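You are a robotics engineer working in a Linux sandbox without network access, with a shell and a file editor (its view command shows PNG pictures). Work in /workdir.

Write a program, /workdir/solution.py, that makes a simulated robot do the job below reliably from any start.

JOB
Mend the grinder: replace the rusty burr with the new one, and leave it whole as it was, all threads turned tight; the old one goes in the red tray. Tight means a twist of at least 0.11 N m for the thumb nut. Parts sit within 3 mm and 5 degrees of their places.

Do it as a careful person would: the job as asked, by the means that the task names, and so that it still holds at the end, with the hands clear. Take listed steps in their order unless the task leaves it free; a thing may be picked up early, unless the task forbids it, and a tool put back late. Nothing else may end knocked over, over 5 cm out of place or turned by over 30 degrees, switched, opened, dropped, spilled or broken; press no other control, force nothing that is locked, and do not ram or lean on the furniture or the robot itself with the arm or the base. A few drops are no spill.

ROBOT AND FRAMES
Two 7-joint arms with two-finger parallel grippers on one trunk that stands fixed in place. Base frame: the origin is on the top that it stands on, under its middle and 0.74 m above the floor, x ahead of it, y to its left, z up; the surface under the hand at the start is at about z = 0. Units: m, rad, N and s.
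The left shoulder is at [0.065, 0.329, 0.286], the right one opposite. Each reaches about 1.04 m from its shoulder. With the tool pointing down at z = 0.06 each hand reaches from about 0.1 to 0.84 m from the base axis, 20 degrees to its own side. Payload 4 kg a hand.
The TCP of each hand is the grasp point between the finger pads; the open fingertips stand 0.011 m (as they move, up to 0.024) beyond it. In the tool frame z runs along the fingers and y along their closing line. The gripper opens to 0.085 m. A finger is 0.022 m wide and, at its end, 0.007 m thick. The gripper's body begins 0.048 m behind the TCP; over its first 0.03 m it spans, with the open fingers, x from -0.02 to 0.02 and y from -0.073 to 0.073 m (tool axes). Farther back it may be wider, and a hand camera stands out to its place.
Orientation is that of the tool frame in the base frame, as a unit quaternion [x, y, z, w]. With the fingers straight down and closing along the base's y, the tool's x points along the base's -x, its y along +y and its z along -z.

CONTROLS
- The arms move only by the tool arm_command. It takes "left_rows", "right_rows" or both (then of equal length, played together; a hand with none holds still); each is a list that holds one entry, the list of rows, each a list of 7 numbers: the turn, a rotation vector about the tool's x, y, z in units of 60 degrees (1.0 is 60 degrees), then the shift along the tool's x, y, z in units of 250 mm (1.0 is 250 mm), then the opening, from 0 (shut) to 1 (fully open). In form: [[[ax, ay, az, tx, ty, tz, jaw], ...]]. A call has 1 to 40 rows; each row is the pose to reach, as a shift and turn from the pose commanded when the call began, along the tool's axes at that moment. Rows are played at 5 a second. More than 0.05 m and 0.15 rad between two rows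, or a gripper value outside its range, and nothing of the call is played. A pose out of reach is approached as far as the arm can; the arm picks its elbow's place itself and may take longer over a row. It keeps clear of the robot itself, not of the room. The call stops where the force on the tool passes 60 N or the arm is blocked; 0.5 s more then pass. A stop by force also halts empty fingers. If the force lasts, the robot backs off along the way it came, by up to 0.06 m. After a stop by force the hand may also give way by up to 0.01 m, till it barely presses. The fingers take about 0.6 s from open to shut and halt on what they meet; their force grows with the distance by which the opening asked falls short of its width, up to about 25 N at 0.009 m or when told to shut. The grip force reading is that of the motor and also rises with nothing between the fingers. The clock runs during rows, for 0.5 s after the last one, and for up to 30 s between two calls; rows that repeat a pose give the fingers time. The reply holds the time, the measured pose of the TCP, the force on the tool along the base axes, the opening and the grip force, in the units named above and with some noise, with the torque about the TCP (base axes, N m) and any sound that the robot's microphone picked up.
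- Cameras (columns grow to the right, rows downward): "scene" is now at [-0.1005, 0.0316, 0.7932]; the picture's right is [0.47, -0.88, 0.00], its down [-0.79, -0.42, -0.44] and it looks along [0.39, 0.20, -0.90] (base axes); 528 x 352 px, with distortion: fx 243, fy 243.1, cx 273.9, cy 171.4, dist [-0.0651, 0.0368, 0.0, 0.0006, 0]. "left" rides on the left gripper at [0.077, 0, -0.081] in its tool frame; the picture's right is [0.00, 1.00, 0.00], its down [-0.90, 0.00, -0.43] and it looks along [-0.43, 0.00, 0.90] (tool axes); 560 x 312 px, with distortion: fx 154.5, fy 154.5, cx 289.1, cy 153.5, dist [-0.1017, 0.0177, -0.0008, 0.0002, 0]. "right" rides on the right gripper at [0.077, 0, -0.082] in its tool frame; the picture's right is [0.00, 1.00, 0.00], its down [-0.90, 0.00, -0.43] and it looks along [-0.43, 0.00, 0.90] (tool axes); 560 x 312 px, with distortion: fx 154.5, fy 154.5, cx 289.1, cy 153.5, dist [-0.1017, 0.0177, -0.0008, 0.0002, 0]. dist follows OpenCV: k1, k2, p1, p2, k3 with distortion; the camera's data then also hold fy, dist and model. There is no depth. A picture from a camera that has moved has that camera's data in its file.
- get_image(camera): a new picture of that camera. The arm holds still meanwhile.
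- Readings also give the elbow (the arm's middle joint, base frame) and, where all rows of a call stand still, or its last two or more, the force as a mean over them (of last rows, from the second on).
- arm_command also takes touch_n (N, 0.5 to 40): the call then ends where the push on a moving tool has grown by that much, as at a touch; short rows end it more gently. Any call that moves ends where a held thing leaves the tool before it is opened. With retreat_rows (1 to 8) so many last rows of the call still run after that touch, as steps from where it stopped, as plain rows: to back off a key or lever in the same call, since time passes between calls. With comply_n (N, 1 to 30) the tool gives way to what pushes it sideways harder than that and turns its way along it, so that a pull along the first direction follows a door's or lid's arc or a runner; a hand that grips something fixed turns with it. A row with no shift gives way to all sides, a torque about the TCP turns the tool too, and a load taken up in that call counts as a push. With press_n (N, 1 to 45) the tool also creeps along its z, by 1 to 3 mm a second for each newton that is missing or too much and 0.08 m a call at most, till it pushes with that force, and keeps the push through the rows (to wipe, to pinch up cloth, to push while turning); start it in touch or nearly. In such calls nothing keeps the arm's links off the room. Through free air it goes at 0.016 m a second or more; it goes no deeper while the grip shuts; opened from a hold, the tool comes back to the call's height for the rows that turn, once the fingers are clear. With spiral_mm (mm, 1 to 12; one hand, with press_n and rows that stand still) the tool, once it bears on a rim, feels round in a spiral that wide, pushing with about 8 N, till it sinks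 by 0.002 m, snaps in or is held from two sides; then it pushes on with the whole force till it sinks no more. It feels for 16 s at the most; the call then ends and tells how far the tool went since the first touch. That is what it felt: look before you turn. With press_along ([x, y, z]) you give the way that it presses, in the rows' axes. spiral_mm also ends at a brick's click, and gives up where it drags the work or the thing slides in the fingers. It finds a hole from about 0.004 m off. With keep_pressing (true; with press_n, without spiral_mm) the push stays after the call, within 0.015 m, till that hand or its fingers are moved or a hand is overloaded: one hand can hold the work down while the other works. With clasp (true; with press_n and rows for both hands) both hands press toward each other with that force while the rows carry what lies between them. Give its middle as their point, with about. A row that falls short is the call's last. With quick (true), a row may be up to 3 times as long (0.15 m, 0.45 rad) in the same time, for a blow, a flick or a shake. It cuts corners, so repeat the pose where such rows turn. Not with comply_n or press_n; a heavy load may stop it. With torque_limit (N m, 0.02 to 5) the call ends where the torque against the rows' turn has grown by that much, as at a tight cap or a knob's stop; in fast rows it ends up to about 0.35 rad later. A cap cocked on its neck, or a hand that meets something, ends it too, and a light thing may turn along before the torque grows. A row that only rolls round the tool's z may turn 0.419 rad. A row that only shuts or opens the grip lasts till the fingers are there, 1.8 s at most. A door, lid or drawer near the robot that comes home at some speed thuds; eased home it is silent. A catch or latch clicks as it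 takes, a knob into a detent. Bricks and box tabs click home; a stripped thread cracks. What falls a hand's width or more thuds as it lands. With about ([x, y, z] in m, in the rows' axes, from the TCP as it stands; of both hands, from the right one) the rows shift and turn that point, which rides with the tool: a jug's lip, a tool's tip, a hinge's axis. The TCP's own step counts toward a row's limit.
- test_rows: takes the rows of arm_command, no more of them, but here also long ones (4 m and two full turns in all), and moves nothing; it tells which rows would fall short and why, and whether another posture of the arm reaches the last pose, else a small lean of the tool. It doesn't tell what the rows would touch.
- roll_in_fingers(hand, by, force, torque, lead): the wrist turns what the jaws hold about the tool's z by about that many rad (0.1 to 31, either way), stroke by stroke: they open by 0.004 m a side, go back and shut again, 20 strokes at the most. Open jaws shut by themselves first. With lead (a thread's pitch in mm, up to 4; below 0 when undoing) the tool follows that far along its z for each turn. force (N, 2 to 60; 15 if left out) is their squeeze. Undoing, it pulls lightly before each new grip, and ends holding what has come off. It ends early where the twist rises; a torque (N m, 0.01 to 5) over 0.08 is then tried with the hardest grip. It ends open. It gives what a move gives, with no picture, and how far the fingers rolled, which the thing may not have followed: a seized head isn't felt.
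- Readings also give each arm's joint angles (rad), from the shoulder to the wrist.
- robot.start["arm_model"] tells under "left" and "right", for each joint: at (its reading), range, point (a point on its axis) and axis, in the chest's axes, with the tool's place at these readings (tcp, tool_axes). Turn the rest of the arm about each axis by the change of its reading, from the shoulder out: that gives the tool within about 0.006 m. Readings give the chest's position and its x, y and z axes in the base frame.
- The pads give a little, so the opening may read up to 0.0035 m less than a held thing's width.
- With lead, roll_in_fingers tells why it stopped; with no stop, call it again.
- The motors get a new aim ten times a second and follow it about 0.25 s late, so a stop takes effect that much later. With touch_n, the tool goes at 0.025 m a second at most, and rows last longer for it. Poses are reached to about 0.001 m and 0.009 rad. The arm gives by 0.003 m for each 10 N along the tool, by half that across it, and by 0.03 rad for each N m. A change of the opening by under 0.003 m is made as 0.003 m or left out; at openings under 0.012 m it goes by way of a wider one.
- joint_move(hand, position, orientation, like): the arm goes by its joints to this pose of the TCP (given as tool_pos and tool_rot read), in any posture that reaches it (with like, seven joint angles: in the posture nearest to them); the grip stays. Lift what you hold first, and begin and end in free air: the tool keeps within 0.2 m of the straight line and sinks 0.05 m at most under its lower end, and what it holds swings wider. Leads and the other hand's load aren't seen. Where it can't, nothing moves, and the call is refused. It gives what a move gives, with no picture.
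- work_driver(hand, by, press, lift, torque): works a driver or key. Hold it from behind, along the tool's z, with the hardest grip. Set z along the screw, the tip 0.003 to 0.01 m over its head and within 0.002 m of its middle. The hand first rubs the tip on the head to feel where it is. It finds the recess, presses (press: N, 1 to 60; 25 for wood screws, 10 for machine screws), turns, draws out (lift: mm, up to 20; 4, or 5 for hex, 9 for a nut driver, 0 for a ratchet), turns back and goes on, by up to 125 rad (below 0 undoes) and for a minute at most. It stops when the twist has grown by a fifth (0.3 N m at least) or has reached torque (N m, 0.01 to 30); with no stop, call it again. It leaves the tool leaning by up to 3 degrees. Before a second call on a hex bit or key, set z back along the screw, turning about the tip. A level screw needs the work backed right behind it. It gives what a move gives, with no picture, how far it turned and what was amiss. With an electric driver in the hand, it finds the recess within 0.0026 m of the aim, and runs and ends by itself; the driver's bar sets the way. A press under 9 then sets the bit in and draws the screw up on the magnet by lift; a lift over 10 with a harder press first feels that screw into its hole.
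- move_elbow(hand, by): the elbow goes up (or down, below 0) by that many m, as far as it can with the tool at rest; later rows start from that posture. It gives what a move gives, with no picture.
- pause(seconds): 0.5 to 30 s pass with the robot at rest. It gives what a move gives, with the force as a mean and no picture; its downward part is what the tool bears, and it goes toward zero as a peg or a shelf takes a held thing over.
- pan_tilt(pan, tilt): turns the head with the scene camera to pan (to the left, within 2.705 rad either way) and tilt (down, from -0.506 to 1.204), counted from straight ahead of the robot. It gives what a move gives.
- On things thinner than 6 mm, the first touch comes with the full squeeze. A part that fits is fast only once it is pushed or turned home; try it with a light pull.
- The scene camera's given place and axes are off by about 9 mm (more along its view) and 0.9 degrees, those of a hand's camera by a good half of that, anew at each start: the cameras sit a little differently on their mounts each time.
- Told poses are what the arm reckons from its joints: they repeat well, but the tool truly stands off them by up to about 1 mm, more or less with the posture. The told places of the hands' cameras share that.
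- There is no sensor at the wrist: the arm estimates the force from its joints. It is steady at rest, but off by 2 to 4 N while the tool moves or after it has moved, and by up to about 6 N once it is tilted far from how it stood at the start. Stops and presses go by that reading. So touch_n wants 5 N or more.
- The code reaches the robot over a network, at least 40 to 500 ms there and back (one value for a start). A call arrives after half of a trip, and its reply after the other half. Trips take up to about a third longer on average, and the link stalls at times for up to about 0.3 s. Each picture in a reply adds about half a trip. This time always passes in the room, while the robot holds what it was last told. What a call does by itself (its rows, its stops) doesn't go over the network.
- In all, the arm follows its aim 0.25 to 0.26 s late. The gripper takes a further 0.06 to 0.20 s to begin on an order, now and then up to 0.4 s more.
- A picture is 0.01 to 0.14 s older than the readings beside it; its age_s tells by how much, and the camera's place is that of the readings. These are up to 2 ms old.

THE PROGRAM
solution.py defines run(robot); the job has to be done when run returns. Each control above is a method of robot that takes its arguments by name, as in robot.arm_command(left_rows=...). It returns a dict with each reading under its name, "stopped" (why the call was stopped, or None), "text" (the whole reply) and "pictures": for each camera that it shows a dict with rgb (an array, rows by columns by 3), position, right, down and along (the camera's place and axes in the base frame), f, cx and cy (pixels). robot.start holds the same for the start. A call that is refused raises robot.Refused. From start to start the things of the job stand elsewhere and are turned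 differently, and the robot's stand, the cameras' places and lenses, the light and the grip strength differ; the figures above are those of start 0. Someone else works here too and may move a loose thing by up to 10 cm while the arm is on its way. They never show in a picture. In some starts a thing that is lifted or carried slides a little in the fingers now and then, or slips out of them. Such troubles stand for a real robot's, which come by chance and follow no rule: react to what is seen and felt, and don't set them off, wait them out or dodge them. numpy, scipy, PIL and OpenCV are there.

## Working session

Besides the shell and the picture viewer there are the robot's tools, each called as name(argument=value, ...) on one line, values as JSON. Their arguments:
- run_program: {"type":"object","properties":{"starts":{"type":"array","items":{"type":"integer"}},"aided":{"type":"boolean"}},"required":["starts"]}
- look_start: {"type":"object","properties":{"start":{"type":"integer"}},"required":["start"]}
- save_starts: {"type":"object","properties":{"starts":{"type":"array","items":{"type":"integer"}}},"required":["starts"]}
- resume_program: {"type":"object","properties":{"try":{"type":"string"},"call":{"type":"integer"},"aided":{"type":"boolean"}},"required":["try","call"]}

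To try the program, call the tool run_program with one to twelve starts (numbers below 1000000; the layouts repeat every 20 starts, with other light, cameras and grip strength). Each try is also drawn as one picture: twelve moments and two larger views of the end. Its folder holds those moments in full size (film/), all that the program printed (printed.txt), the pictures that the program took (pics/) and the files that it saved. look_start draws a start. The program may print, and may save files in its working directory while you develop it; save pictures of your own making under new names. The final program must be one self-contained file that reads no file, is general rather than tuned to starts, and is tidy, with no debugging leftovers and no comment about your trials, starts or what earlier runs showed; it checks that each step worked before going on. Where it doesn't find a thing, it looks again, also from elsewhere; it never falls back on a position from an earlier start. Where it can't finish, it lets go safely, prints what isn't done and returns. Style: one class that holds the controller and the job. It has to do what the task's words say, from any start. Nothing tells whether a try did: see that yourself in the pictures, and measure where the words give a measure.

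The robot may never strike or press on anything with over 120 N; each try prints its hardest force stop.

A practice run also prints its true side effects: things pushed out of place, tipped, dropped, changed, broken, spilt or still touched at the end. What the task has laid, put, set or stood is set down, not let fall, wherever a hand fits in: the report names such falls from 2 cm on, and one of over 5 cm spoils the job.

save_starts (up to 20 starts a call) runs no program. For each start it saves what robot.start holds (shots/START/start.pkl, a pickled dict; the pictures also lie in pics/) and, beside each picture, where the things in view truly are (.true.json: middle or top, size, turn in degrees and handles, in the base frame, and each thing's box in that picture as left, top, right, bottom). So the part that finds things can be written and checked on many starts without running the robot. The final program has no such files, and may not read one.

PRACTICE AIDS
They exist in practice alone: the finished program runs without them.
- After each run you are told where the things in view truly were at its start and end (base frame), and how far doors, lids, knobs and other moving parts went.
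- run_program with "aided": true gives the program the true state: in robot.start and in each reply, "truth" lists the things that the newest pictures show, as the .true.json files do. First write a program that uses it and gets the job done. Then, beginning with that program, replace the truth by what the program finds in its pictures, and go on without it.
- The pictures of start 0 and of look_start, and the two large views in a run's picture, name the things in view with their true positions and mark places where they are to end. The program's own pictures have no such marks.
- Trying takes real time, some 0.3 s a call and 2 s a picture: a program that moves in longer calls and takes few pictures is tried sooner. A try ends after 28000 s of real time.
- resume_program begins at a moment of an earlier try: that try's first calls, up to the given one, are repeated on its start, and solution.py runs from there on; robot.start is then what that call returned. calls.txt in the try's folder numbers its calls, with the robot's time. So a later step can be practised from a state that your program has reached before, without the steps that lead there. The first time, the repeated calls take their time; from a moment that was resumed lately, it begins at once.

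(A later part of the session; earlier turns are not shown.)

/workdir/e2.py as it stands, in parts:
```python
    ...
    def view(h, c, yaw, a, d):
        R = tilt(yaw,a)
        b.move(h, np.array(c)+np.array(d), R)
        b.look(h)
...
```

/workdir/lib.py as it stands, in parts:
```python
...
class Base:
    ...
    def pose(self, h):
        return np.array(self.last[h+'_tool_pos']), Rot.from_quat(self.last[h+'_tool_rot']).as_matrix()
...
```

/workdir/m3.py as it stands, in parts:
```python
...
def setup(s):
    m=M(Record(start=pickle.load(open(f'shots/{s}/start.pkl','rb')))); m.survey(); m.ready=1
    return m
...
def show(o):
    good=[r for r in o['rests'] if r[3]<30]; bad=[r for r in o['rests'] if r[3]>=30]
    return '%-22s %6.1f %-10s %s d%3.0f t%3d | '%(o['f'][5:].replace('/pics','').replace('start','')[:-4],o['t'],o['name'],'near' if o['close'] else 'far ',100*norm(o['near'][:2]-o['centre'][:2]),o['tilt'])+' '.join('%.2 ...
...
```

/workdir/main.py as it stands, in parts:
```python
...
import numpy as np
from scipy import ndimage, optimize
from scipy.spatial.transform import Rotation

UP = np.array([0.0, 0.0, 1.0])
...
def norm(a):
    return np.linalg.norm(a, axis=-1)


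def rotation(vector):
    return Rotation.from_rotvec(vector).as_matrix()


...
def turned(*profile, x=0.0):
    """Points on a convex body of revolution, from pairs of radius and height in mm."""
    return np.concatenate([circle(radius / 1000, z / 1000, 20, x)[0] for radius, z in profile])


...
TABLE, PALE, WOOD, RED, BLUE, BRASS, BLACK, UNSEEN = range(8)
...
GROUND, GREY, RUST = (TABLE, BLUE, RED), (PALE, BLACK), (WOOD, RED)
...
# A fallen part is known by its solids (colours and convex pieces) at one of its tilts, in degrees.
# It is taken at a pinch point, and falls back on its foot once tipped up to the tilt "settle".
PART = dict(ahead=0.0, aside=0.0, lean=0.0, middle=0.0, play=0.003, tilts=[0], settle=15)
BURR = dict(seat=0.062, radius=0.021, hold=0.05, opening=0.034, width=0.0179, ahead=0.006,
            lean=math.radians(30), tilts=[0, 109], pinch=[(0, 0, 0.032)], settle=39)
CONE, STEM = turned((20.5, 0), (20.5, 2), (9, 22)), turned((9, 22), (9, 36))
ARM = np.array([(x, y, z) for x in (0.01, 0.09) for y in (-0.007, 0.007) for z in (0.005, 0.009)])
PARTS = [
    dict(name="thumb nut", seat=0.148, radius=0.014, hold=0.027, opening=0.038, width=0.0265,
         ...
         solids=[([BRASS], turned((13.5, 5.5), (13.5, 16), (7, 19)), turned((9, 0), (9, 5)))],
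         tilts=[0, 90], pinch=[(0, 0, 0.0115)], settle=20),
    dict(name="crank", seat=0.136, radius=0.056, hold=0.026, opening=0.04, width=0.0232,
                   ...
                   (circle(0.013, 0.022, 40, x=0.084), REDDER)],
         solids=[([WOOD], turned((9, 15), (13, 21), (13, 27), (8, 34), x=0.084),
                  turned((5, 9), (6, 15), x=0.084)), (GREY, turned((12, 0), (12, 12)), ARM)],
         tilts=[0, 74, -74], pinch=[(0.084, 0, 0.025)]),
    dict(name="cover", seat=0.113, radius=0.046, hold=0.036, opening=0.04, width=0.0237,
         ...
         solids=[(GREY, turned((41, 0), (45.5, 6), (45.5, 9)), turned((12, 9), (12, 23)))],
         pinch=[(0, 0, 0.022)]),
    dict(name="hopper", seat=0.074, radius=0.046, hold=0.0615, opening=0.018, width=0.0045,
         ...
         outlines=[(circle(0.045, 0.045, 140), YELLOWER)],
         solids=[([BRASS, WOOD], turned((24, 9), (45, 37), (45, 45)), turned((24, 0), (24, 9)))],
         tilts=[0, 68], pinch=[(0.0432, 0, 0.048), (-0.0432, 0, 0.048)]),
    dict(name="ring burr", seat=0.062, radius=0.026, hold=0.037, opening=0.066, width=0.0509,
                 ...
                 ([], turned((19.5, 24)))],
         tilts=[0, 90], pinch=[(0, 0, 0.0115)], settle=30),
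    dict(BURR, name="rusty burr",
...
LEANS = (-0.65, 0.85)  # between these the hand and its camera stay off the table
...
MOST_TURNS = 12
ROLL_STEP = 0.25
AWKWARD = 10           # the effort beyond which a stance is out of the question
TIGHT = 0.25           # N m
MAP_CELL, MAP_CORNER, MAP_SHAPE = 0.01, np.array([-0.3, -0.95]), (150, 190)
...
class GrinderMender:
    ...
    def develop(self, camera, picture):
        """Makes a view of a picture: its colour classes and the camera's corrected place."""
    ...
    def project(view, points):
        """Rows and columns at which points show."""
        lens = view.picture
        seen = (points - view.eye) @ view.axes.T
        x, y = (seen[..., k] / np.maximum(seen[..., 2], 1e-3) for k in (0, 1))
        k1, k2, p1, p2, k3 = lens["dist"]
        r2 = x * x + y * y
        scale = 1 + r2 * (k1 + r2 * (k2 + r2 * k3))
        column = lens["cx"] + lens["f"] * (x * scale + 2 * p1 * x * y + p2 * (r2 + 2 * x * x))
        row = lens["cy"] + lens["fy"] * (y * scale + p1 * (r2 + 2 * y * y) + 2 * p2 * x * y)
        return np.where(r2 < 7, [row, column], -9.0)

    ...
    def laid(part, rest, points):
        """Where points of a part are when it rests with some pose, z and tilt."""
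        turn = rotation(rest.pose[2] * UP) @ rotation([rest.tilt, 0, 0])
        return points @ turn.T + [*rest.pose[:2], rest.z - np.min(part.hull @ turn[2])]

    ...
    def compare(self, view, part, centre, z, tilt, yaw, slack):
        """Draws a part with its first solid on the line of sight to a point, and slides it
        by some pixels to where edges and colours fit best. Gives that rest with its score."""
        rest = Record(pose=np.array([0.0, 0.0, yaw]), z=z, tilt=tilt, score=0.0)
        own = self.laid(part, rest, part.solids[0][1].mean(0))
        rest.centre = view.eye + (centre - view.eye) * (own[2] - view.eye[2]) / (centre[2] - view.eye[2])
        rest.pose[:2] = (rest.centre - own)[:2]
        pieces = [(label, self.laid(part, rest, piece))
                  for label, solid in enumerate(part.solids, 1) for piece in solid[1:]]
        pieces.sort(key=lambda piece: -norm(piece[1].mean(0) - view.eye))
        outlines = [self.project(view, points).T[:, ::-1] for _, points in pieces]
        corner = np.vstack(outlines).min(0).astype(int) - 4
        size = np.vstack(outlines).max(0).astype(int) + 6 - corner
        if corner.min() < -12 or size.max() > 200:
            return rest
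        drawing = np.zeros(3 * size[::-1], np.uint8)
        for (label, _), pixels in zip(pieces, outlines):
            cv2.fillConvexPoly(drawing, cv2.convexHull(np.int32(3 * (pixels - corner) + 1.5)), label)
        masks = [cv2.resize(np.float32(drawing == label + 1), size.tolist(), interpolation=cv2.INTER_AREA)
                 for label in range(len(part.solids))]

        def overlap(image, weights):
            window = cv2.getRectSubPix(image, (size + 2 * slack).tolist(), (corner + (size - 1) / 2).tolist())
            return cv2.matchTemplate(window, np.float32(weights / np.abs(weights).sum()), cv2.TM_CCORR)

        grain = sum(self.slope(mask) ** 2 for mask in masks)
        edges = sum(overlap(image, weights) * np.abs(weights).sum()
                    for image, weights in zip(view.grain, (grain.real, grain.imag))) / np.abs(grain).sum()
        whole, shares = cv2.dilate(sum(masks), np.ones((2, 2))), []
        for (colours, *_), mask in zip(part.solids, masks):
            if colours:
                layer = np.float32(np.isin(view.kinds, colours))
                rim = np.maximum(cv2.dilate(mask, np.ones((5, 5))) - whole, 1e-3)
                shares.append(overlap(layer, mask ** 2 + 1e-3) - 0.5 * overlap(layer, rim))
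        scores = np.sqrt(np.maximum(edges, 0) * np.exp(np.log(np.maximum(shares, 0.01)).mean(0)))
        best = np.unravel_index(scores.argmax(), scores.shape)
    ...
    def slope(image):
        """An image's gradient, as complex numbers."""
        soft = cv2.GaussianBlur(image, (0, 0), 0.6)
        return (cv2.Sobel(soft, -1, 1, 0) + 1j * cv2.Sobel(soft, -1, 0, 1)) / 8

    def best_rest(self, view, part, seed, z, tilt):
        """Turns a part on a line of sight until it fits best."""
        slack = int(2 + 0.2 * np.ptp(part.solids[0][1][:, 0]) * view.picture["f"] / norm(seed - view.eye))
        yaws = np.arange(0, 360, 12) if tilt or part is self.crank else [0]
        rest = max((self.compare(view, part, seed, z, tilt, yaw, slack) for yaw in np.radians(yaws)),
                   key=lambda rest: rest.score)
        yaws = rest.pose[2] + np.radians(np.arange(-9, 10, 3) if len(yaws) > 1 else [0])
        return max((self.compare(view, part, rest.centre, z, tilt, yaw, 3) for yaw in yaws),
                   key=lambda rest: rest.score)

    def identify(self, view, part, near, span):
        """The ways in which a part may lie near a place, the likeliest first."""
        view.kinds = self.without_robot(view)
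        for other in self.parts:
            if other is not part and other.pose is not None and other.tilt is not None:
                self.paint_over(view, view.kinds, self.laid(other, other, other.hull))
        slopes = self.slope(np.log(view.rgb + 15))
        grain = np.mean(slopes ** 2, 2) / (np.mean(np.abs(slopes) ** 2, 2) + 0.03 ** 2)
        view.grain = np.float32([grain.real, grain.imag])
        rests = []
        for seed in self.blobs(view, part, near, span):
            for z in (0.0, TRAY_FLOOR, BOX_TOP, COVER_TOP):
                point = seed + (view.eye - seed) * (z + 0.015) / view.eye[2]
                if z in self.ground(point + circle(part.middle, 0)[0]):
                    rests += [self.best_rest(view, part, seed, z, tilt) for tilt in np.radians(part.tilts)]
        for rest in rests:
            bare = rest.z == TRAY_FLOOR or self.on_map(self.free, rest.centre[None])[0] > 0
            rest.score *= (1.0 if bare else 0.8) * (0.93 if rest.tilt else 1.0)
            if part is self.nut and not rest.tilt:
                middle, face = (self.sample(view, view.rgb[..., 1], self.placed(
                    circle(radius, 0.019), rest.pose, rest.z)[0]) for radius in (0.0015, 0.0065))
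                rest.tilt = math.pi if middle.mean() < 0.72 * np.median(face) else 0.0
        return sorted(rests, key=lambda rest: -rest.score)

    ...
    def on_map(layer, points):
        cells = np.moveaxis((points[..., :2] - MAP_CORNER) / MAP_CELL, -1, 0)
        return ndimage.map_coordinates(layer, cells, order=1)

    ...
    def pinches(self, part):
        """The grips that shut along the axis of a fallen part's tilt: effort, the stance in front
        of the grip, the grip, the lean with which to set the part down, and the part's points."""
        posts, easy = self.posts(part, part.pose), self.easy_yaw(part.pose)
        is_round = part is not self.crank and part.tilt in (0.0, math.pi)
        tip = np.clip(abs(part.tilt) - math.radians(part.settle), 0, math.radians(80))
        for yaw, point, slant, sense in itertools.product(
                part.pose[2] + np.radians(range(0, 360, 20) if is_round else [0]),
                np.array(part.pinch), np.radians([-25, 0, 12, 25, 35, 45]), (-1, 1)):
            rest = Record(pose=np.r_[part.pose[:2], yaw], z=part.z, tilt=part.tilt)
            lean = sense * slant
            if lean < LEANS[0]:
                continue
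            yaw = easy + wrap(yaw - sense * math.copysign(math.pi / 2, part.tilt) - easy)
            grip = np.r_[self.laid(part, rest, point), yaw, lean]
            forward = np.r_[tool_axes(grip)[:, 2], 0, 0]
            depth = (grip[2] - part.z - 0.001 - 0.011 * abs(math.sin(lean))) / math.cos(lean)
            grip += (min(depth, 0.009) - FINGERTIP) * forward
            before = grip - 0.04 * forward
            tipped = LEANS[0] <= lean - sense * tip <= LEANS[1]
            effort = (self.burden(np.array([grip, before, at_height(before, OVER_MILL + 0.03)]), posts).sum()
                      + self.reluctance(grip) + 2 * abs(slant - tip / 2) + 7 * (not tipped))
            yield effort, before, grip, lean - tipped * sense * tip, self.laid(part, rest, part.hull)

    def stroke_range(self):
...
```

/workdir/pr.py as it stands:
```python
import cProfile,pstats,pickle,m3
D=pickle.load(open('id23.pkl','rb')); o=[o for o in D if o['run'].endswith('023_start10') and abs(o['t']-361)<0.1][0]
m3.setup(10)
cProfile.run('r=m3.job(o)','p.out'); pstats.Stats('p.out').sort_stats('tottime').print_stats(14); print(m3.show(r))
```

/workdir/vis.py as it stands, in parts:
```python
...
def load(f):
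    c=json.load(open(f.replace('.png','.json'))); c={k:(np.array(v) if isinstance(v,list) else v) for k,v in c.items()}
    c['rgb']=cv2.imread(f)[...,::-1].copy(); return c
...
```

View /workdir/s.png

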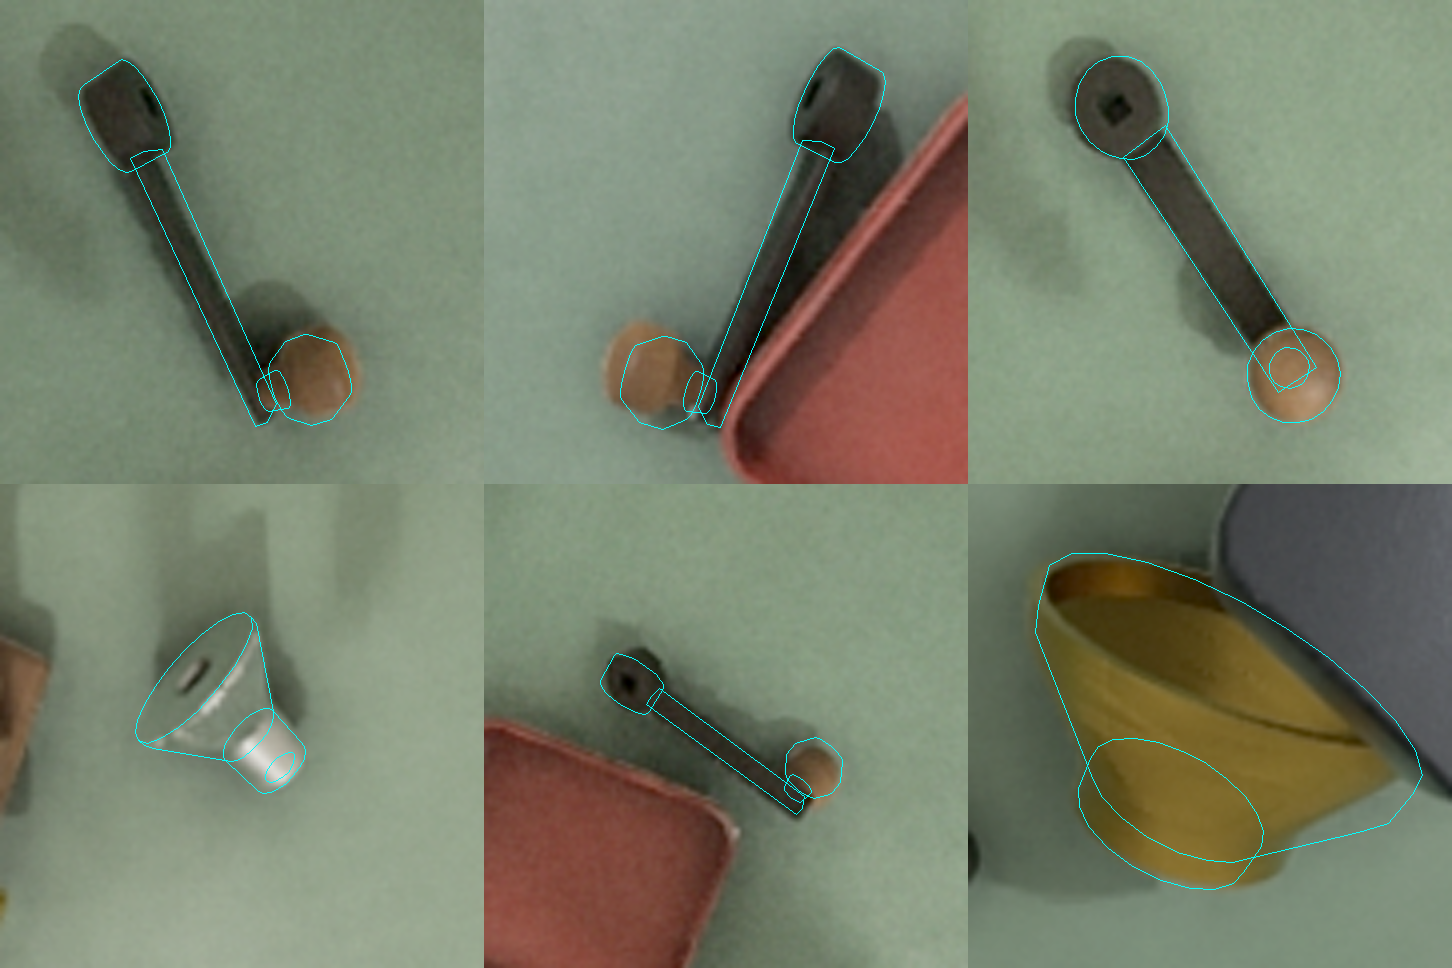

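```bash
cd /workdir; cat > ed.py <<'E'
s=open('main.py').read()
def rep(a,b,n=1):
    global s
    assert s.count(a)==n,(s.count(a),a)
    s=s.replace(a,b)
def save(): open('main.py','w').write(s)
E
cat > ed3.py <<'E'
from ed import *
rep('''        return np.where(r2 < 7, [row, column], -9.0)''','''        return np.where((r2 < 7) & (seen[..., 2] > 0.01), [row, column], -9.0)''')
rep('''            window = cv2.getRectSubPix(image, (size + 2 * slack).tolist(), (corner + (size - 1) / 2).tolist())
            return cv2.matchTemplate(window, np.float32(weights / np.abs(weights).sum()), cv2.TM_CCORR)

        grain = sum(self.slope(mask) ** 2 for mask in masks)
        edges = sum(overlap(image, weights) * np.abs(weights).sum()
                    for image, weights in zip(view.grain, (grain.real, grain.imag))) / np.abs(grain).sum()
        whole, shares = cv2.dilate(sum(masks), np.ones((2, 2))), []
        for (colours, *_), mask in zip(part.solids, masks):
            if colours:
                layer = np.float32(np.isin(view.kinds, colours))
                rim = np.maximum(cv2.dilate(mask, np.ones((5, 5))) - whole, 1e-3)
                shares.append(overlap(layer, mask ** 2 + 1e-3) - 0.5 * overlap(layer, rim))
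''','''            used = np.abs(weights) > 1e-3
            rows, columns = np.clip(np.nonzero(used) + corner[::-1, None] + MARGIN - slack, 0,
                                    np.subtract(image.shape, 2 * slack + 1)[:, None])
            windows = sliding_window_view(image, (2 * slack + 1,) * 2)[rows, columns]
            return np.tensordot(weights[used], windows, 1).real / (np.abs(weights).sum() + 0.1)

        edges = overlap(view.grain, np.conj(sum(self.slope(mask) ** 2 for mask in masks)))
        whole, shares = cv2.dilate(sum(masks), np.ones((2, 2))), []
        for (colours, *_), mask in zip(part.solids, masks):
            if colours:
                layer = view.layers[tuple(colours)]
                rim = np.maximum(cv2.dilate(mask, np.ones((5, 5))) - whole, 0)
                shares.append(overlap(layer, mask ** 2) - 0.5 * overlap(layer, rim))
''')
rep('''        view.grain = np.float32([grain.real, grain.imag])
''','''        view.grain = np.pad(grain, MARGIN)
        view.layers = {tuple(colours): np.pad(np.isin(view.kinds, colours), MARGIN).astype(np.float32)
                       for colours, *_ in part.solids}
''')
rep('''from scipy import ndimage, optimize
''','''from numpy.lib.stride_tricks import sliding_window_view
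from scipy import ndimage, optimize
''')
rep('''ROLL_STEP = 0.25
''','''ROLL_STEP = 0.25
MARGIN = 30            # pixels round a picture, for drawings that jut out of it
''')
save()
E
python3 ed3.py; python3 pr.py | cut -c1-150 | tail -20; python3 ov.py 023_start10:361 023_start7:257.6 023_start10:865.6 023_start3:611.6 023_start10:279.4 023_start8:820.3; python3 - <<'E'
import pickle,collections,numpy as np
D=pickle.load(open('/workdir/id23.pkl','rb'))
print(collections.Counter((o['name'],o['tilt']) for o in D if o['close'] and np.linalg.norm(o['near'][:2]-o['centre'][:2])<0.06))
E
```

```text
   List reduced from 253 to 14 due to restriction <14>

   ncalls  tottime  percall  cumtime  percall filename:lineno(function)
      555    0.127    0.000    0.267    0.000 /workdir/main.py:425(overlap)
     3278    0.110    0.000    0.110    0.000 {method 'reduce' of 'numpy.ufunc' objects}
        1    0.080    0.080    0.179    0.179 /workdir/main.py:218(develop)
      111    0.049    0.000    0.548    0.005 /workdir/main.py:404(compare)
      556    0.044    0.000    0.049    0.000 /workdir/main.py:243(project)
      223    0.030    0.000    0.056    0.000 /workdir/main.py:448(slope)
     1121    0.018    0.000    0.018    0.000 /workdir/main.py:38(rotation)
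      555    0.018    0.000    0.018    0.000 {method 'nonzero' of 'numpy.ndarray' objects}
      558    0.017    0.000    0.042    0.000 /workdir/main.py:380(laid)
      226    0.015    0.000    0.015    0.000 {GaussianBlur}
      446    0.014    0.000    0.014    0.000 {Sobel}


023_10/167_left         361.0 crank      near d  4 t 74 | 0.54 t-74 e4; 0.37 t74 e7; 0.36 t0 e7; 1.1s
023_10/167_left         361.0 crank      near d  4 t 74 | 0.54 t-74 e4; 0.37 t74 e7; 0.36 t0 e7; 0.8s
023_7/149_left          257.6 crank      near d  4 t 74 | 0.54 t74 e4; 0.53 t74 e3; 0.43 t0 e5; 1.7s
023_10/224_left         865.6 crank      near d  4 t  0 | 0.84 t0 e2; 0.50 t-74 e5; 0.50 t74 e4; 0.8s
023_3/320_right         611.6 new burr   near d  1 t109 | 0.42 t109 e1; 0.26 t0 e11; | false 0.13 t109 0.5s
023_10/148_left         279.4 crank      near d  4 t147 | 0.58 t-74 e1; 0.50 t0 e2; 0.45 t74 e4; | false 0.24 t74 5.4s
023_8/358_left          820.3 hopper     near d  0 t 68 | 0.64 t68 e6; 0.34 t0 e9; 2.4s
Counter({('thumb nut', 0): 16, ('hopper', 180): 16, ('thumb nut', 90): 12, ('cover', 0): 12, ('crank', 0): 11, ('ring burr', 0): 8, ('hopper', 0): 7, ('rusty burr', 0): 7, ('thumb nut', 180): 6, ('crank', 74): 6, ('hopper', 67): 6, ('hopper', 68): 6, ('new burr', 0): 5, ('new burr', 109): 3, ('crank', 170): 2, ('rusty burr', 109): 1, ('thumb nut', 48): 1, ('crank', 147): 1})
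```

```bash
cd /workdir; cat > fit.py <<'E'
import pickle,sys,m3
from main import *
from vis import load
D=pickle.load(open('id23.pkl','rb'))
name=sys.argv[1]
S=[o for o in D if o['close'] and o['name']==name and norm(o['near'][:2]-o['centre'][:2])<0.06 and o['tilt'] in (74,68,67,109,0)]
S=[o for o in S if o['tilt']][:9]+[o for o in S if not o['tilt']][:3]
m=m3.setup(0); part=[p for p in m.parts if p.name==name][0]
C=[]
for o in S:
    r=m3.job(o); g=[x for x in r['rests'] if x[3]<30 and abs(abs(x[1])-o['tilt'])<5]
    if not g: continue
    mm=m3.setup(int(o['run'].split('start')[1])); view=mm.develop(o['cam'],load(o['f'])); mm.identify(view,[p for p in mm.parts if p.name==name][0],o['near'],0.01)
    C.append((view,g[0]))
def build(x):
    if name=='crank':
        arm=np.array([(a,y,z) for a in (0.01,x[8]/1e3) for y in (-x[9]/1e3,x[9]/1e3) for z in (x[0]/1e3,x[1]/1e3)])
        part.solids=[([WOOD],turned((x[2],x[3]),(x[10],x[4]),(x[10],x[5]),(x[6],34),x=0.084),turned((5,x[1]),(6,x[3]),x=0.084)),(GREY,turned((12,0),(12,x[7])),arm)]
    elif name=='hopper':
        part.solids=[([BRASS,WOOD],turned((x[0],x[1]),(x[2],x[3]),(x[2],45)),turned((x[0],0),(x[0],x[1])))]
    part.hull=np.vstack([p for s in part.solids for p in s[1:]])
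def score(x):
    build(x); out=[]
    for view,g in C:
        out.append(max(m.compare(view,part,g[4],g[2],math.radians(g[1]),g[5][2]+d,3).score for d in ((-0.04,-0.02,0,0.02,0.04) if g[1] or name=='crank' else (0,))))
    return np.array(out)
x=np.array({'crank':[5,9,9,15,21,27,8,12,90,7,13],'hopper':[24,9,45,37]}[name],float); best=score(x); print(best.round(2),best.mean())
for step in (2,1,1,0.5):
    for k in range(len(x)):
        for sg in (1,-1):
            while True:
                y=x.copy(); y[k]+=sg*step; sc=score(y)
                if sc.mean()>best.mean()+0.001: x,best=y,sc
                else: break
    print(x,best.round(2),best.mean().round(3))
E
python3 fit.py crank > f1.txt & python3 fit.py hopper > f2.txt; wait; cat f1.txt f2.txt
```

```text
[0.62 0.65 0.63 0.7  0.6  0.59 0.87 0.82 0.85] 0.7020595
[ 3.  5.  7. 15. 21. 27.  8. 12. 90.  7. 13.] [0.75 0.74 0.71 0.75 0.68 0.71 0.88 0.84 0.85] 0.768
[ 3.  5.  7. 15. 21. 27.  8. 11. 91.  6. 12.] [0.74 0.76 0.71 0.77 0.67 0.72 0.87 0.86 0.88] 0.776
[ 3.  5.  7. 14. 21. 28.  8. 11. 91.  6. 12.] [0.74 0.77 0.71 0.78 0.68 0.72 0.88 0.87 0.88] 0.781
[ 2.5  5.   7.  14.  20.5 28.   8.  11.  91.   6.  12. ] [0.76 0.77 0.73 0.77 0.68 0.72 0.88 0.86 0.88] 0.784
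[0.84 0.76 0.72 0.65 0.73 0.74 0.74 0.74 0.85 0.86 0.81] 0.7681677
[28. 13. 45. 39.] [0.89 0.89 0.87 0.7  0.83 0.75 0.77 0.83 0.85 0.86 0.82] 0.825
[28. 12. 45. 39.] [0.9  0.9  0.87 0.7  0.84 0.75 0.77 0.83 0.85 0.86 0.81] 0.826
[28. 12. 45. 39.] [0.9  0.9  0.87 0.7  0.84 0.75 0.77 0.83 0.85 0.86 0.81] 0.826
[28. 12. 45. 39.] [0.9  0.9  0.87 0.7  0.84 0.75 0.77 0.83 0.85 0.86 0.81] 0.826
```

```bash
cd /workdir; cat > ed4.py <<'E'
from ed import *
rep('''        turn = rotation(rest.pose[2] * UP) @ rotation([rest.tilt, 0, 0])
        return points''','''        turn, far = rotation([rest.tilt, 0, 0]), part.hull[:, 0] > part.middle
        if part.middle:
            heights = part.hull @ turn[2]
            turn = rotation([0, (heights[far].min() - heights[~far].min()) / (2 * part.middle), 0]) @ turn
        turn = rotation(rest.pose[2] * UP) @ turn
        return points''')
save()
E
python3 ed4.py; sed -i "s/'crank':\[5,9,9,15,21,27,8,12,90,7,13\]/'crank':[0,4,7,14,21,28,8,12,91,6.5,12]/" fit.py; python3 fit.py crank
```

```text
[0.74 0.72 0.69 0.72 0.64 0.69 0.89 0.83 0.89] 0.7583473
[ 2.   4.   7.  12.  19.  28.   8.  10.  91.   6.5 12. ] [0.76 0.77 0.73 0.79 0.7  0.74 0.89 0.86 0.9 ] 0.794
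[ 2.   4.   6.  12.  19.  29.   8.  10.  91.   6.5 12. ] [0.76 0.78 0.75 0.78 0.71 0.75 0.9  0.86 0.9 ] 0.798
[ 2.   4.   6.  12.  19.  29.   8.  10.  91.   6.5 12. ] [0.76 0.78 0.75 0.78 0.71 0.75 0.9  0.86 0.9 ] 0.798
[ 2.   4.   6.  12.  19.  29.   8.  10.  91.   6.5 12. ] [0.76 0.78 0.75 0.78 0.71 0.75 0.9  0.86 0.9 ] 0.798
```

```bash
cd /workdir; cat > ed5.py <<'E'
from ed import *
rep('''# It is taken at a pinch point, and falls back on its foot once tipped up to the tilt "settle".
PART = dict(ahead=0.0, aside=0.0, lean=0.0, middle=0.0, play=0.003, tilts=[0], settle=15)
BURR = dict(seat=0.062, radius=0.021, hold=0.05, opening=0.034, width=0.0179, ahead=0.006,
            lean=math.radians(30), tilts=[0, 109], pinch=[(0, 0, 0.032)], settle=39)
CONE, STEM = turned((20.5, 0), (20.5, 2), (9, 22)), turned((9, 22), (9, 36))
ARM = np.array([(x, y, z) for x in (0.01, 0.09) for y in (-0.007, 0.007) for z in (0.005, 0.009)])
''','''# A pinch on it has a point (x, z), a width and the angles to its axis from which the fingers can
# come. It falls back on its foot once tipped up to the tilt "settle".
PART = dict(ahead=0.0, aside=0.0, lean=0.0, middle=0.0, play=0.003, tilts=[0], settle=15, upturned=None)
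BURR = dict(seat=0.062, radius=0.021, hold=0.05, opening=0.034, width=0.0179, ahead=0.006,
            lean=math.radians(30), tilts=[0, 109], pinches=[(0, 0.032, 0.018, 0, 140)], settle=39)
CONE, STEM = turned((20.5, 0), (20.5, 2), (9, 22)), turned((9, 22), (9, 36))
FUNNEL, COLLAR = turned((28, 12), (45, 39), (45, 45)), turned((28, 0), (28, 12))
ARM = np.array(list(itertools.product((0.01, 0.091), (-0.0065, 0.0065), (0.001, 0.004))))
''')
rep('''tilts=[0, 90], pinch=[(0, 0, 0.0115)], settle=20),''','''tilts=[0, 90], pinches=[(0, 0.0115, 0.0265, 0, 210)], settle=20),''')
rep('''         solids=[([WOOD], turned((9, 15), (13, 21), (13, 27), (8, 34), x=0.084),
                  turned((5, 9), (6, 15), x=0.084)), (GREY, turned((12, 0), (12, 12)), ARM)],
         tilts=[0, 74, -74], pinch=[(0.084, 0, 0.025)]),''','''         solids=[([WOOD], turned((6, 12), (12, 19), (12, 29), (8, 34), x=0.084),
                  turned((5, 4), (6, 12), x=0.084)), (GREY, turned((12, 0), (12, 11)), ARM)],
         tilts=[0, 74, -74, 147, -147, 180], pinches=[(0.084, 0.025, 0.024, 0, 140)]),''')
rep('''         pinch=[(0, 0, 0.022)]),''','''         pinches=[(0, 0.022, 0.024, 0, 30)]),''')
rep('''         solids=[([BRASS, WOOD], turned((24, 9), (45, 37), (45, 45)), turned((24, 0), (24, 9)))],
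         tilts=[0, 68], pinch=[(0.0432, 0, 0.048), (-0.0432, 0, 0.048)]),''','''         solids=[([BRASS, WOOD], FUNNEL, COLLAR)], tilts=[0, 68, 180],
         upturned=[([BRASS, WOOD], COLLAR), ([], FUNNEL), ([], turned((22, -1)))],
         pinches=[(0.0432, 0.048, 0.005, 0, 70), (-0.0432, 0.048, 0.005, 0, 70), (0, 0.001, 0.056, 80, 210)]),''')
rep('''tilts=[0, 90], pinch=[(0, 0, 0.0115)], settle=30),''','''tilts=[0, 90], pinches=[(0, 0.0115, 0.051, 0, 210)], settle=30),''')
rep('''        own = self.laid(part, rest, part.solids[0][1].mean(0))
''','''        solids = part.upturned if part.upturned and tilt == math.pi else part.solids
        own = self.laid(part, rest, solids[0][1].mean(0))
''')
rep('''for label, solid in enumerate(part.solids, 1) for''','''for label, solid in enumerate(solids, 1) for''')
rep('''                 for label in range(len(part.solids))]''','''                 for label in range(len(solids))]''')
rep('''in zip(part.solids, masks):''','''in zip(solids, masks):''')
rep('''        yaws = np.arange(0, 360, 12) if tilt or part is self.crank else [0]''','''        yaws = np.arange(0, 360, 12) if tilt % math.pi or part is self.crank else [0]''')
rep('''        for yaw, point, slant, sense in itertools.product(
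                part.pose[2] + np.radians(range(0, 360, 20) if is_round else [0]),
                np.array(part.pinch), np.radians([-25, 0, 12, 25, 35, 45]), (-1, 1)):
            rest = Record(pose=np.r_[part.pose[:2], yaw], z=part.z, tilt=part.tilt)
            lean = sense * slant
            if lean < LEANS[0]:
                continue
''','''        for yaw, (x, z, width, least, most), slant, sense in itertools.product(
                part.pose[2] + np.radians(range(0, 360, 20) if is_round else [0]),
                part.pinches, np.radians([-25, 0, 12, 25, 35, 45]), (-1, 1)):
            rest = Record(pose=np.r_[part.pose[:2], yaw], z=part.z, tilt=part.tilt)
            lean = sense * slant
            if lean < LEANS[0] or not least <= math.degrees(abs(abs(part.tilt) - slant)) <= most:
                continue
''')
rep('''self.laid(part, rest, point), yaw, lean]''','''self.laid(part, rest, np.array([x, 0, z])), yaw, lean]''')
rep('''            yield effort, before, grip, lean - tipped * sense * tip, self.laid(part, rest, part.hull)
''','''            yield Record(effort=effort, before=before, grip=grip, width=width,
                         lean=lean - tipped * sense * tip, points=self.laid(part, rest, part.hull))
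''')
save()
E
python3 ed5.py; python3 ov.py 023_start5:433.1 023_start5:406.2 023_start10:279.4 023_start1:443 023_start1:438.8 023_start8:820.3
```

```text
023_5/217_left          433.1 crank      near d  4 t170 | 0.49 t180 e2; 0.38 t0 e4; 0.34 t147 e8; | false 0.21 t-74 3.2s
023_5/214_left          406.2 crank      far  d  7 t170 | 0.52 t180 e1; 0.41 t0 e4; 0.40 t-147 e5; | false 0.37 t-74 7.6s
023_10/148_left         279.4 crank      near d  4 t147 | 0.75 t-147 e2; 0.52 t0 e3; 0.49 t-74 e3; | false 0.27 t180 7.9s
023_1/216_left          443.0 hopper     near d  1 t180 | 0.81 t180 e3; 0.43 t68 e6; 0.38 t0 e5; 0.2s
023_1/214_left          438.8 hopper     far  d 13 t180 | 0.80 t180 e4; 0.57 t68 e8; 0.53 t0 e16; | false 0.28 t68 0.3s
023_8/358_left          820.3 hopper     near d  0 t 68 | 0.65 t68 e3; 0.36 t180 e9; 0.34 t0 e8; 0.6s
```

View /workdir/s.png

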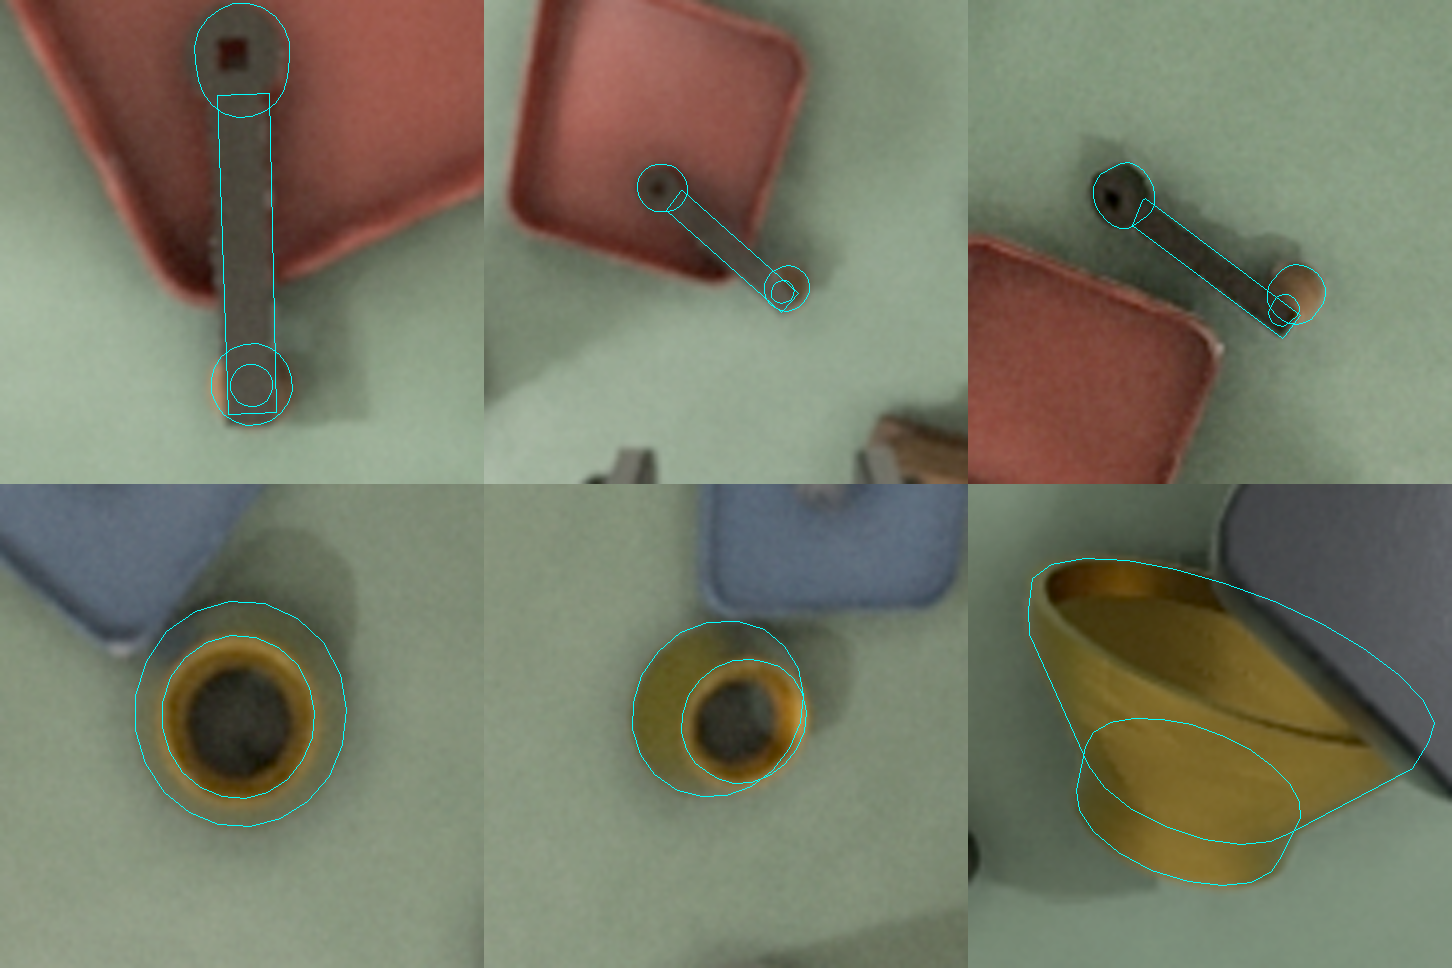

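```bash
cd /workdir; time python3 m3.py True all23.pkl; cat > an.py <<'E'
import pickle,numpy as np,m3,collections
R=pickle.load(open('all23.pkl','rb'))
for name in m3.ORDER:
    for close in (False,True):
        S=[o for o in R if o['name']==name and o['close']==close]
        lim=0.06 if close else 0.25
        tr=[max([r[0] for r in o['rests'] if r[3]<30],default=0) for o in S if np.linalg.norm(o['near'][:2]-o['centre'][:2])<lim and o['centre'][2]>-0.1]
        fa=[max([r[0] for r in o['rests'] if r[3]>=30],default=0) for o in S]
        print('%-10s %s true'%(name,'near' if close else 'far '),np.round(sorted(tr)[:6],2),'med %.2f'%np.median(tr),'n',len(tr),' false',np.round(sorted(fa)[::-1][:6],2),len(fa))
print('wrong tilt near:')
for o in R:
    if o['close'] and np.linalg.norm(o['near'][:2]-o['centre'][:2])<0.06 and o['rests']:
        r=o['rests'][0]
        if abs(abs(r[1])-o['tilt'])>20 or r[3]>6: print(m3.show(o))
E
python3 an.py
```

```text
Still running in the background as job /tmp/bash_jobs.1000/366106586f7c (pid 6978).
```

```bash
cat /tmp/bash_jobs.1000/366106586f7c/stdout /tmp/bash_jobs.1000/366106586f7c/stderr | cut -c1-170
```

```text
thumb nut  far  true [0.51 0.55 0.59 0.66 0.7  0.7 ] med 0.80 n 36  false [0.48 0.47 0.43 0.4  0.39 0.39] 42
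thumb nut  near true [0.54 0.73 0.73 0.74 0.74 0.74] med 0.84 n 35  false [0.34 0.   0.   0.   0.   0.  ] 35
crank      far  true [0.   0.   0.   0.   0.   0.12] med 0.66 n 36  false [0.52 0.5  0.49 0.47 0.46 0.46] 45
crank      near true [0.49 0.54 0.64 0.69 0.69 0.69] med 0.80 n 20  false [0.48 0.43 0.43 0.42 0.42 0.42] 64
cover      far  true [0.89 0.89 0.89 0.9  0.91 0.91] med 0.91 n 12  false [0.48 0.47 0.43 0.42 0.41 0.4 ] 12
cover      near true [0.84 0.84 0.9  0.9  0.91 0.92] med 0.92 n 12  false [0 0 0 0 0 0] 12
hopper     far  true [0.   0.   0.21 0.29 0.3  0.31] med 0.73 n 123  false [0.52 0.51 0.5  0.49 0.49 0.49] 136
hopper     near true [0.6  0.64 0.64 0.65 0.68 0.69] med 0.79 n 34  false [0.36 0.36 0.35 0.35 0.35 0.33] 60
ring burr  far  true [0.   0.71 0.79 0.81 0.82 0.82] med 0.81 n 8  false [0.51 0.43 0.41 0.41 0.4  0.34] 8
ring burr  near true [0.83 0.85 0.86 0.86 0.87 0.87] med 0.87 n 8  false [0 0 0 0 0 0] 8
rusty burr far  true [0.72 0.76 0.79 0.79 0.8  0.81] med 0.80 n 8  false [0.52 0.39 0.34 0.3  0.   0.  ] 8
rusty burr near true [0.78 0.78 0.79 0.8  0.82 0.82] med 0.81 n 8  false [0 0 0 0 0 0] 8
new burr   far  true [0.   0.   0.32 0.37 0.47 0.56] med 0.56 n 11  false [0.52 0.48 0.47 0.46 0.46 0.44] 13
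new burr   near true [0.42 0.43 0.45 0.63 0.77 0.78] med 0.70 n 8  false [0.5  0.49 0.45 0.45 0.43 0.39] 24
wrong tilt near:
023_1/115_left          178.9 thumb nut  near d  1 t 48 | 0.85 t0 e1; 0.68 t90 e1; | false 0.34 t0 0.7s
023_10/311_left        1059.6 hopper     near d  5 t 67 |  | false 0.29 t68 0.6s

real	24m9.071s
user	41m10.141s
sys	6m0.609s
```

```bash
cd /workdir; python3 - <<'E' | cut -c1-150
import pickle,numpy as np,m3
R=pickle.load(open('all23.pkl','rb'))
for o in R:
    d=np.linalg.norm(o['near'][:2]-o['centre'][:2]); best=max([r[0] for r in o['rests'] if r[3]<30],default=0)
    if o['name']=='new burr' and d<(0.06 if o['close'] else 0.25) or o['name'] in('crank','ring burr') and not o['close'] and d<0.25 and best<0.55 or o['name']=='hopper' and not o['close'] and d<0.12 and best<0.55 and o['centre'][2]>-0.1: print(m3.show(o))
E
```

```text
023_0/146_right         241.8 crank      far  d 16 t  0 |  | false 0.46 t0 20.7s
023_0/321_right         648.2 new burr   far  d  8 t  0 | 0.71 t0 e1; 0.45 t109 e19; | false 0.38 t109 1.1s
023_0/323_right         654.1 new burr   near d  0 t  0 | 0.81 t0 e0; 0.31 t109 e12; 0.3s
023_1/144_left          221.4 crank      far  d 17 t  0 | 0.41 t0 e4; 0.32 t180 e4; 0.31 t147 e10; | false 0.49 t147 13.0s
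023_10/183_left         505.3 crank      far  d 20 t 74 |  | false 0.31 t74 11.8s
023_10/185_left         531.2 crank      far  d 20 t 74 |  | false 0.43 t180 25.3s
023_10/196_left         660.5 crank      far  d 20 t 74 | 0.53 t-74 e3; 0.39 t-147 e5; 0.39 t0 e11; | false 0.45 t74 10.3s
023_15/193_left         344.1 crank      far  d 16 t 74 | 0.52 t74 e2; 0.44 t0 e7; 0.35 t-147 e5; | false 0.44 t74 16.5s
023_15/299_left         590.2 ring burr  far  d  7 t  0 |  | false 0.41 t90 1.3s
023_15/393_left         765.0 new burr   far  d  1 t  0 | 0.56 t0 e2; 0.50 t109 e24; 0.41 t109 e2; | false 0.43 t109 1.3s
023_15/395_left         770.7 new burr   near d  0 t  0 | 0.63 t0 e2; 0.48 t109 e21; 0.3s
023_2/145_right         234.1 crank      far  d 13 t 74 |  | false 0.44 t-74 17.2s
023_2/369_right         924.6 new burr   far  d  6 t  0 | 0.65 t0 e1; 0.38 t109 e15; | false 0.46 t109 1.6s
023_2/371_right         931.0 new burr   near d  0 t  0 | 0.77 t0 e1; 0.27 t109 e9; 0.4s
023_3/318_right         605.4 new burr   far  d 10 t109 | 0.61 t109 e2; 0.48 t109 e9; 0.43 t0 e12; | false 0.39 t109 1.8s
023_3/320_right         611.6 new burr   near d  1 t109 | 0.42 t109 e1; 0.26 t0 e11; | false 0.13 t109 0.8s
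023_3/325_right         624.8 new burr   far  d 24 t109 |  | false 0.48 t109 2.0s
023_3/331_right         648.1 new burr   far  d 13 t109 | 0.32 t109 e4; 0.19 t0 e11; | false 0.42 t109 1.9s
023_3/340_right         672.8 new burr   far  d 11 t109 | 0.37 t109 e4; 0.28 t0 e11; | false 0.52 t109 1.7s
023_3/347_right         698.2 new burr   far  d 21 t109 | 0.47 t109 e8; 0.46 t109 e5; 0.42 t0 e7; | false 0.41 t109 1.4s
023_3/364_scene         746.6 new burr   far  d 10 t109 |  | false 0.46 t109 2.1s
023_3/366_right         762.3 new burr   near d  6 t109 | 0.45 t109 e2; 0.28 t0 e4; | false 0.15 t109 0.8s
023_3/375_right         794.6 new burr   near d  5 t109 | 0.43 t109 e2; 0.25 t0 e10; | false 0.16 t109 0.7s
023_5/209_left          367.2 crank      far  d 24 t170 | 0.12 t0 e17; 0.11 t74 e27; 0.09 t74 e26; | false 0.38 t74 20.2s
023_5/214_left          406.2 crank      far  d  7 t170 | 0.52 t180 e1; 0.41 t0 e4; 0.40 t-147 e5; | false 0.37 t-74 21.6s
023_5/222_left          458.3 crank      far  d 25 t170 | 0.55 t-74 e3; 0.54 t180 e2; 0.53 t-147 e3; | false 0.41 t-74 18.7s
023_5/259_left          749.6 crank      far  d 24 t170 | 0.28 t0 e18; 0.26 t-74 e17; 0.24 t-147 e10; | false 0.52 t74 23.4s
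023_6/420_left          874.0 new burr   far  d  6 t  0 | 0.69 t0 e3; 0.40 t109 e12; | false 0.44 t109 2.0s
023_6/422_left          881.7 new burr   near d  0 t  0 | 0.80 t0 e1; 0.23 t109 e3; | false 0.28 t109 1.2s
023_7/172_left          412.3 crank      far  d 22 t 74 |  | false 0.39 t-74 33.9s
023_7/205_scene         733.5 crank      far  d 13 t 74 | 0.39 t74 e8; 0.35 t147 e13; 0.29 t-74 e26; | false 0.40 t147 33.8s
023_7/381_left         1194.5 new burr   far  d  6 t  0 | 0.63 t0 e2; 0.38 t109 e9; | false 0.47 t109 2.3s
023_7/383_left         1201.7 new burr   near d  0 t  0 | 0.78 t0 e1; 0.26 t109 e9; | false 0.31 t109 0.7s
023_8/347_scene         771.5 hopper     far  d  3 t 68 | 0.41 t68 e9; 0.37 t0 e22; 0.28 t180 e9; | false 0.51 t68 1.8s
```

```bash
cd /workdir; python3 - <<'E' | cut -c1-150
import pickle,numpy as np,m3,collections
R=pickle.load(open('all23.pkl','rb'))
cnt=collections.Counter(); rows=[]
for o in R:
    m=m3.setup(int(o['run'].split('start')[1]))
    for true in (True,False):
        rs=[r for r in o['rests'] if (r[3]<30)==true and r[0]>0.4][:1]
        for r in rs:
            c=r[4][None]; f,l,w=(m.on_map(x,c)[0] for x in (m.free,m.to_leaflet,m.to_wall))
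            dm=np.linalg.norm(c[0,:2]-o['mill'][:2]); dt=min(np.linalg.norm(c[0,:2]-p[:2]) for p in m.trays.values())
            k='leaflet' if l<0.015 else 'wall' if w<0.015 else 'mill' if dm<0.11 else 'tray' if dt<0.09 else 'free' if f>0 else 'mast' if np.linalg.norm(c[0,:2])<0.15 else 'other'
            cnt[(true,o['close'],k)]+=1
            if not true and o['close']: rows.append((round(r[0],2),o['name'],k,round(l,2),round(w,2),round(f,3),r[2],o['run'][5:]))
for k in sorted(cnt): print(k,cnt[k])
for r in sorted(rows)[::-1]: print(*r)
E
```

```text
(False, False, 'free') 17
(False, False, 'leaflet') 9
(False, False, 'mast') 3
(False, False, 'mill') 30
(False, False, 'other') 13
(False, False, 'tray') 4
(False, False, 'wall') 2
(False, True, 'free') 4
(False, True, 'leaflet') 6
(False, True, 'mill') 6
(False, True, 'other') 1
(True, False, 'free') 208
(True, False, 'mast') 1
(True, False, 'mill') 1
(True, False, 'tray') 1
(True, False, 'wall') 3
(True, True, 'free') 126
(True, True, 'leaflet') 1
(True, True, 'mill') 1
(True, True, 'tray') 1
(True, True, 'wall') 1
0.5 new burr free 0.12 0.33 0.097 0.0 023_start3
0.49 new burr free 0.02 0.2 0.015 0.0 023_start3
0.48 crank leaflet 0.01 0.24 0.011 0.0 023_start0
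0.45 new burr leaflet 0.01 0.21 0.011 0.0 023_start3
0.45 new burr leaflet 0.01 0.21 0.011 0.0 023_start3
0.43 new burr free 0.02 0.21 0.018 0.0 023_start3
0.43 crank leaflet 0.01 0.31 0.002 0.0 023_start10
0.43 crank leaflet 0.01 0.24 0.013 0.0 023_start0
0.42 crank other 0.31 0.19 0.0 0.0 023_start7
0.42 crank mill 0.32 0.35 0.002 0.0 023_start4
0.42 crank mill 0.18 0.44 0.001 0.0 023_start5
0.42 crank mill 0.17 0.43 0.012 0.0 023_start5
0.42 crank free 0.27 0.11 0.001 0.0 023_start5
0.41 crank mill 0.29 0.48 0.0 0.0 023_start4
0.41 crank mill 0.17 0.33 0.01 0.0 023_start7
0.41 crank mill 0.15 0.37 0.003 0.0 023_start7
0.41 crank leaflet 0.0 0.3 0.0 0.0 023_start4
```

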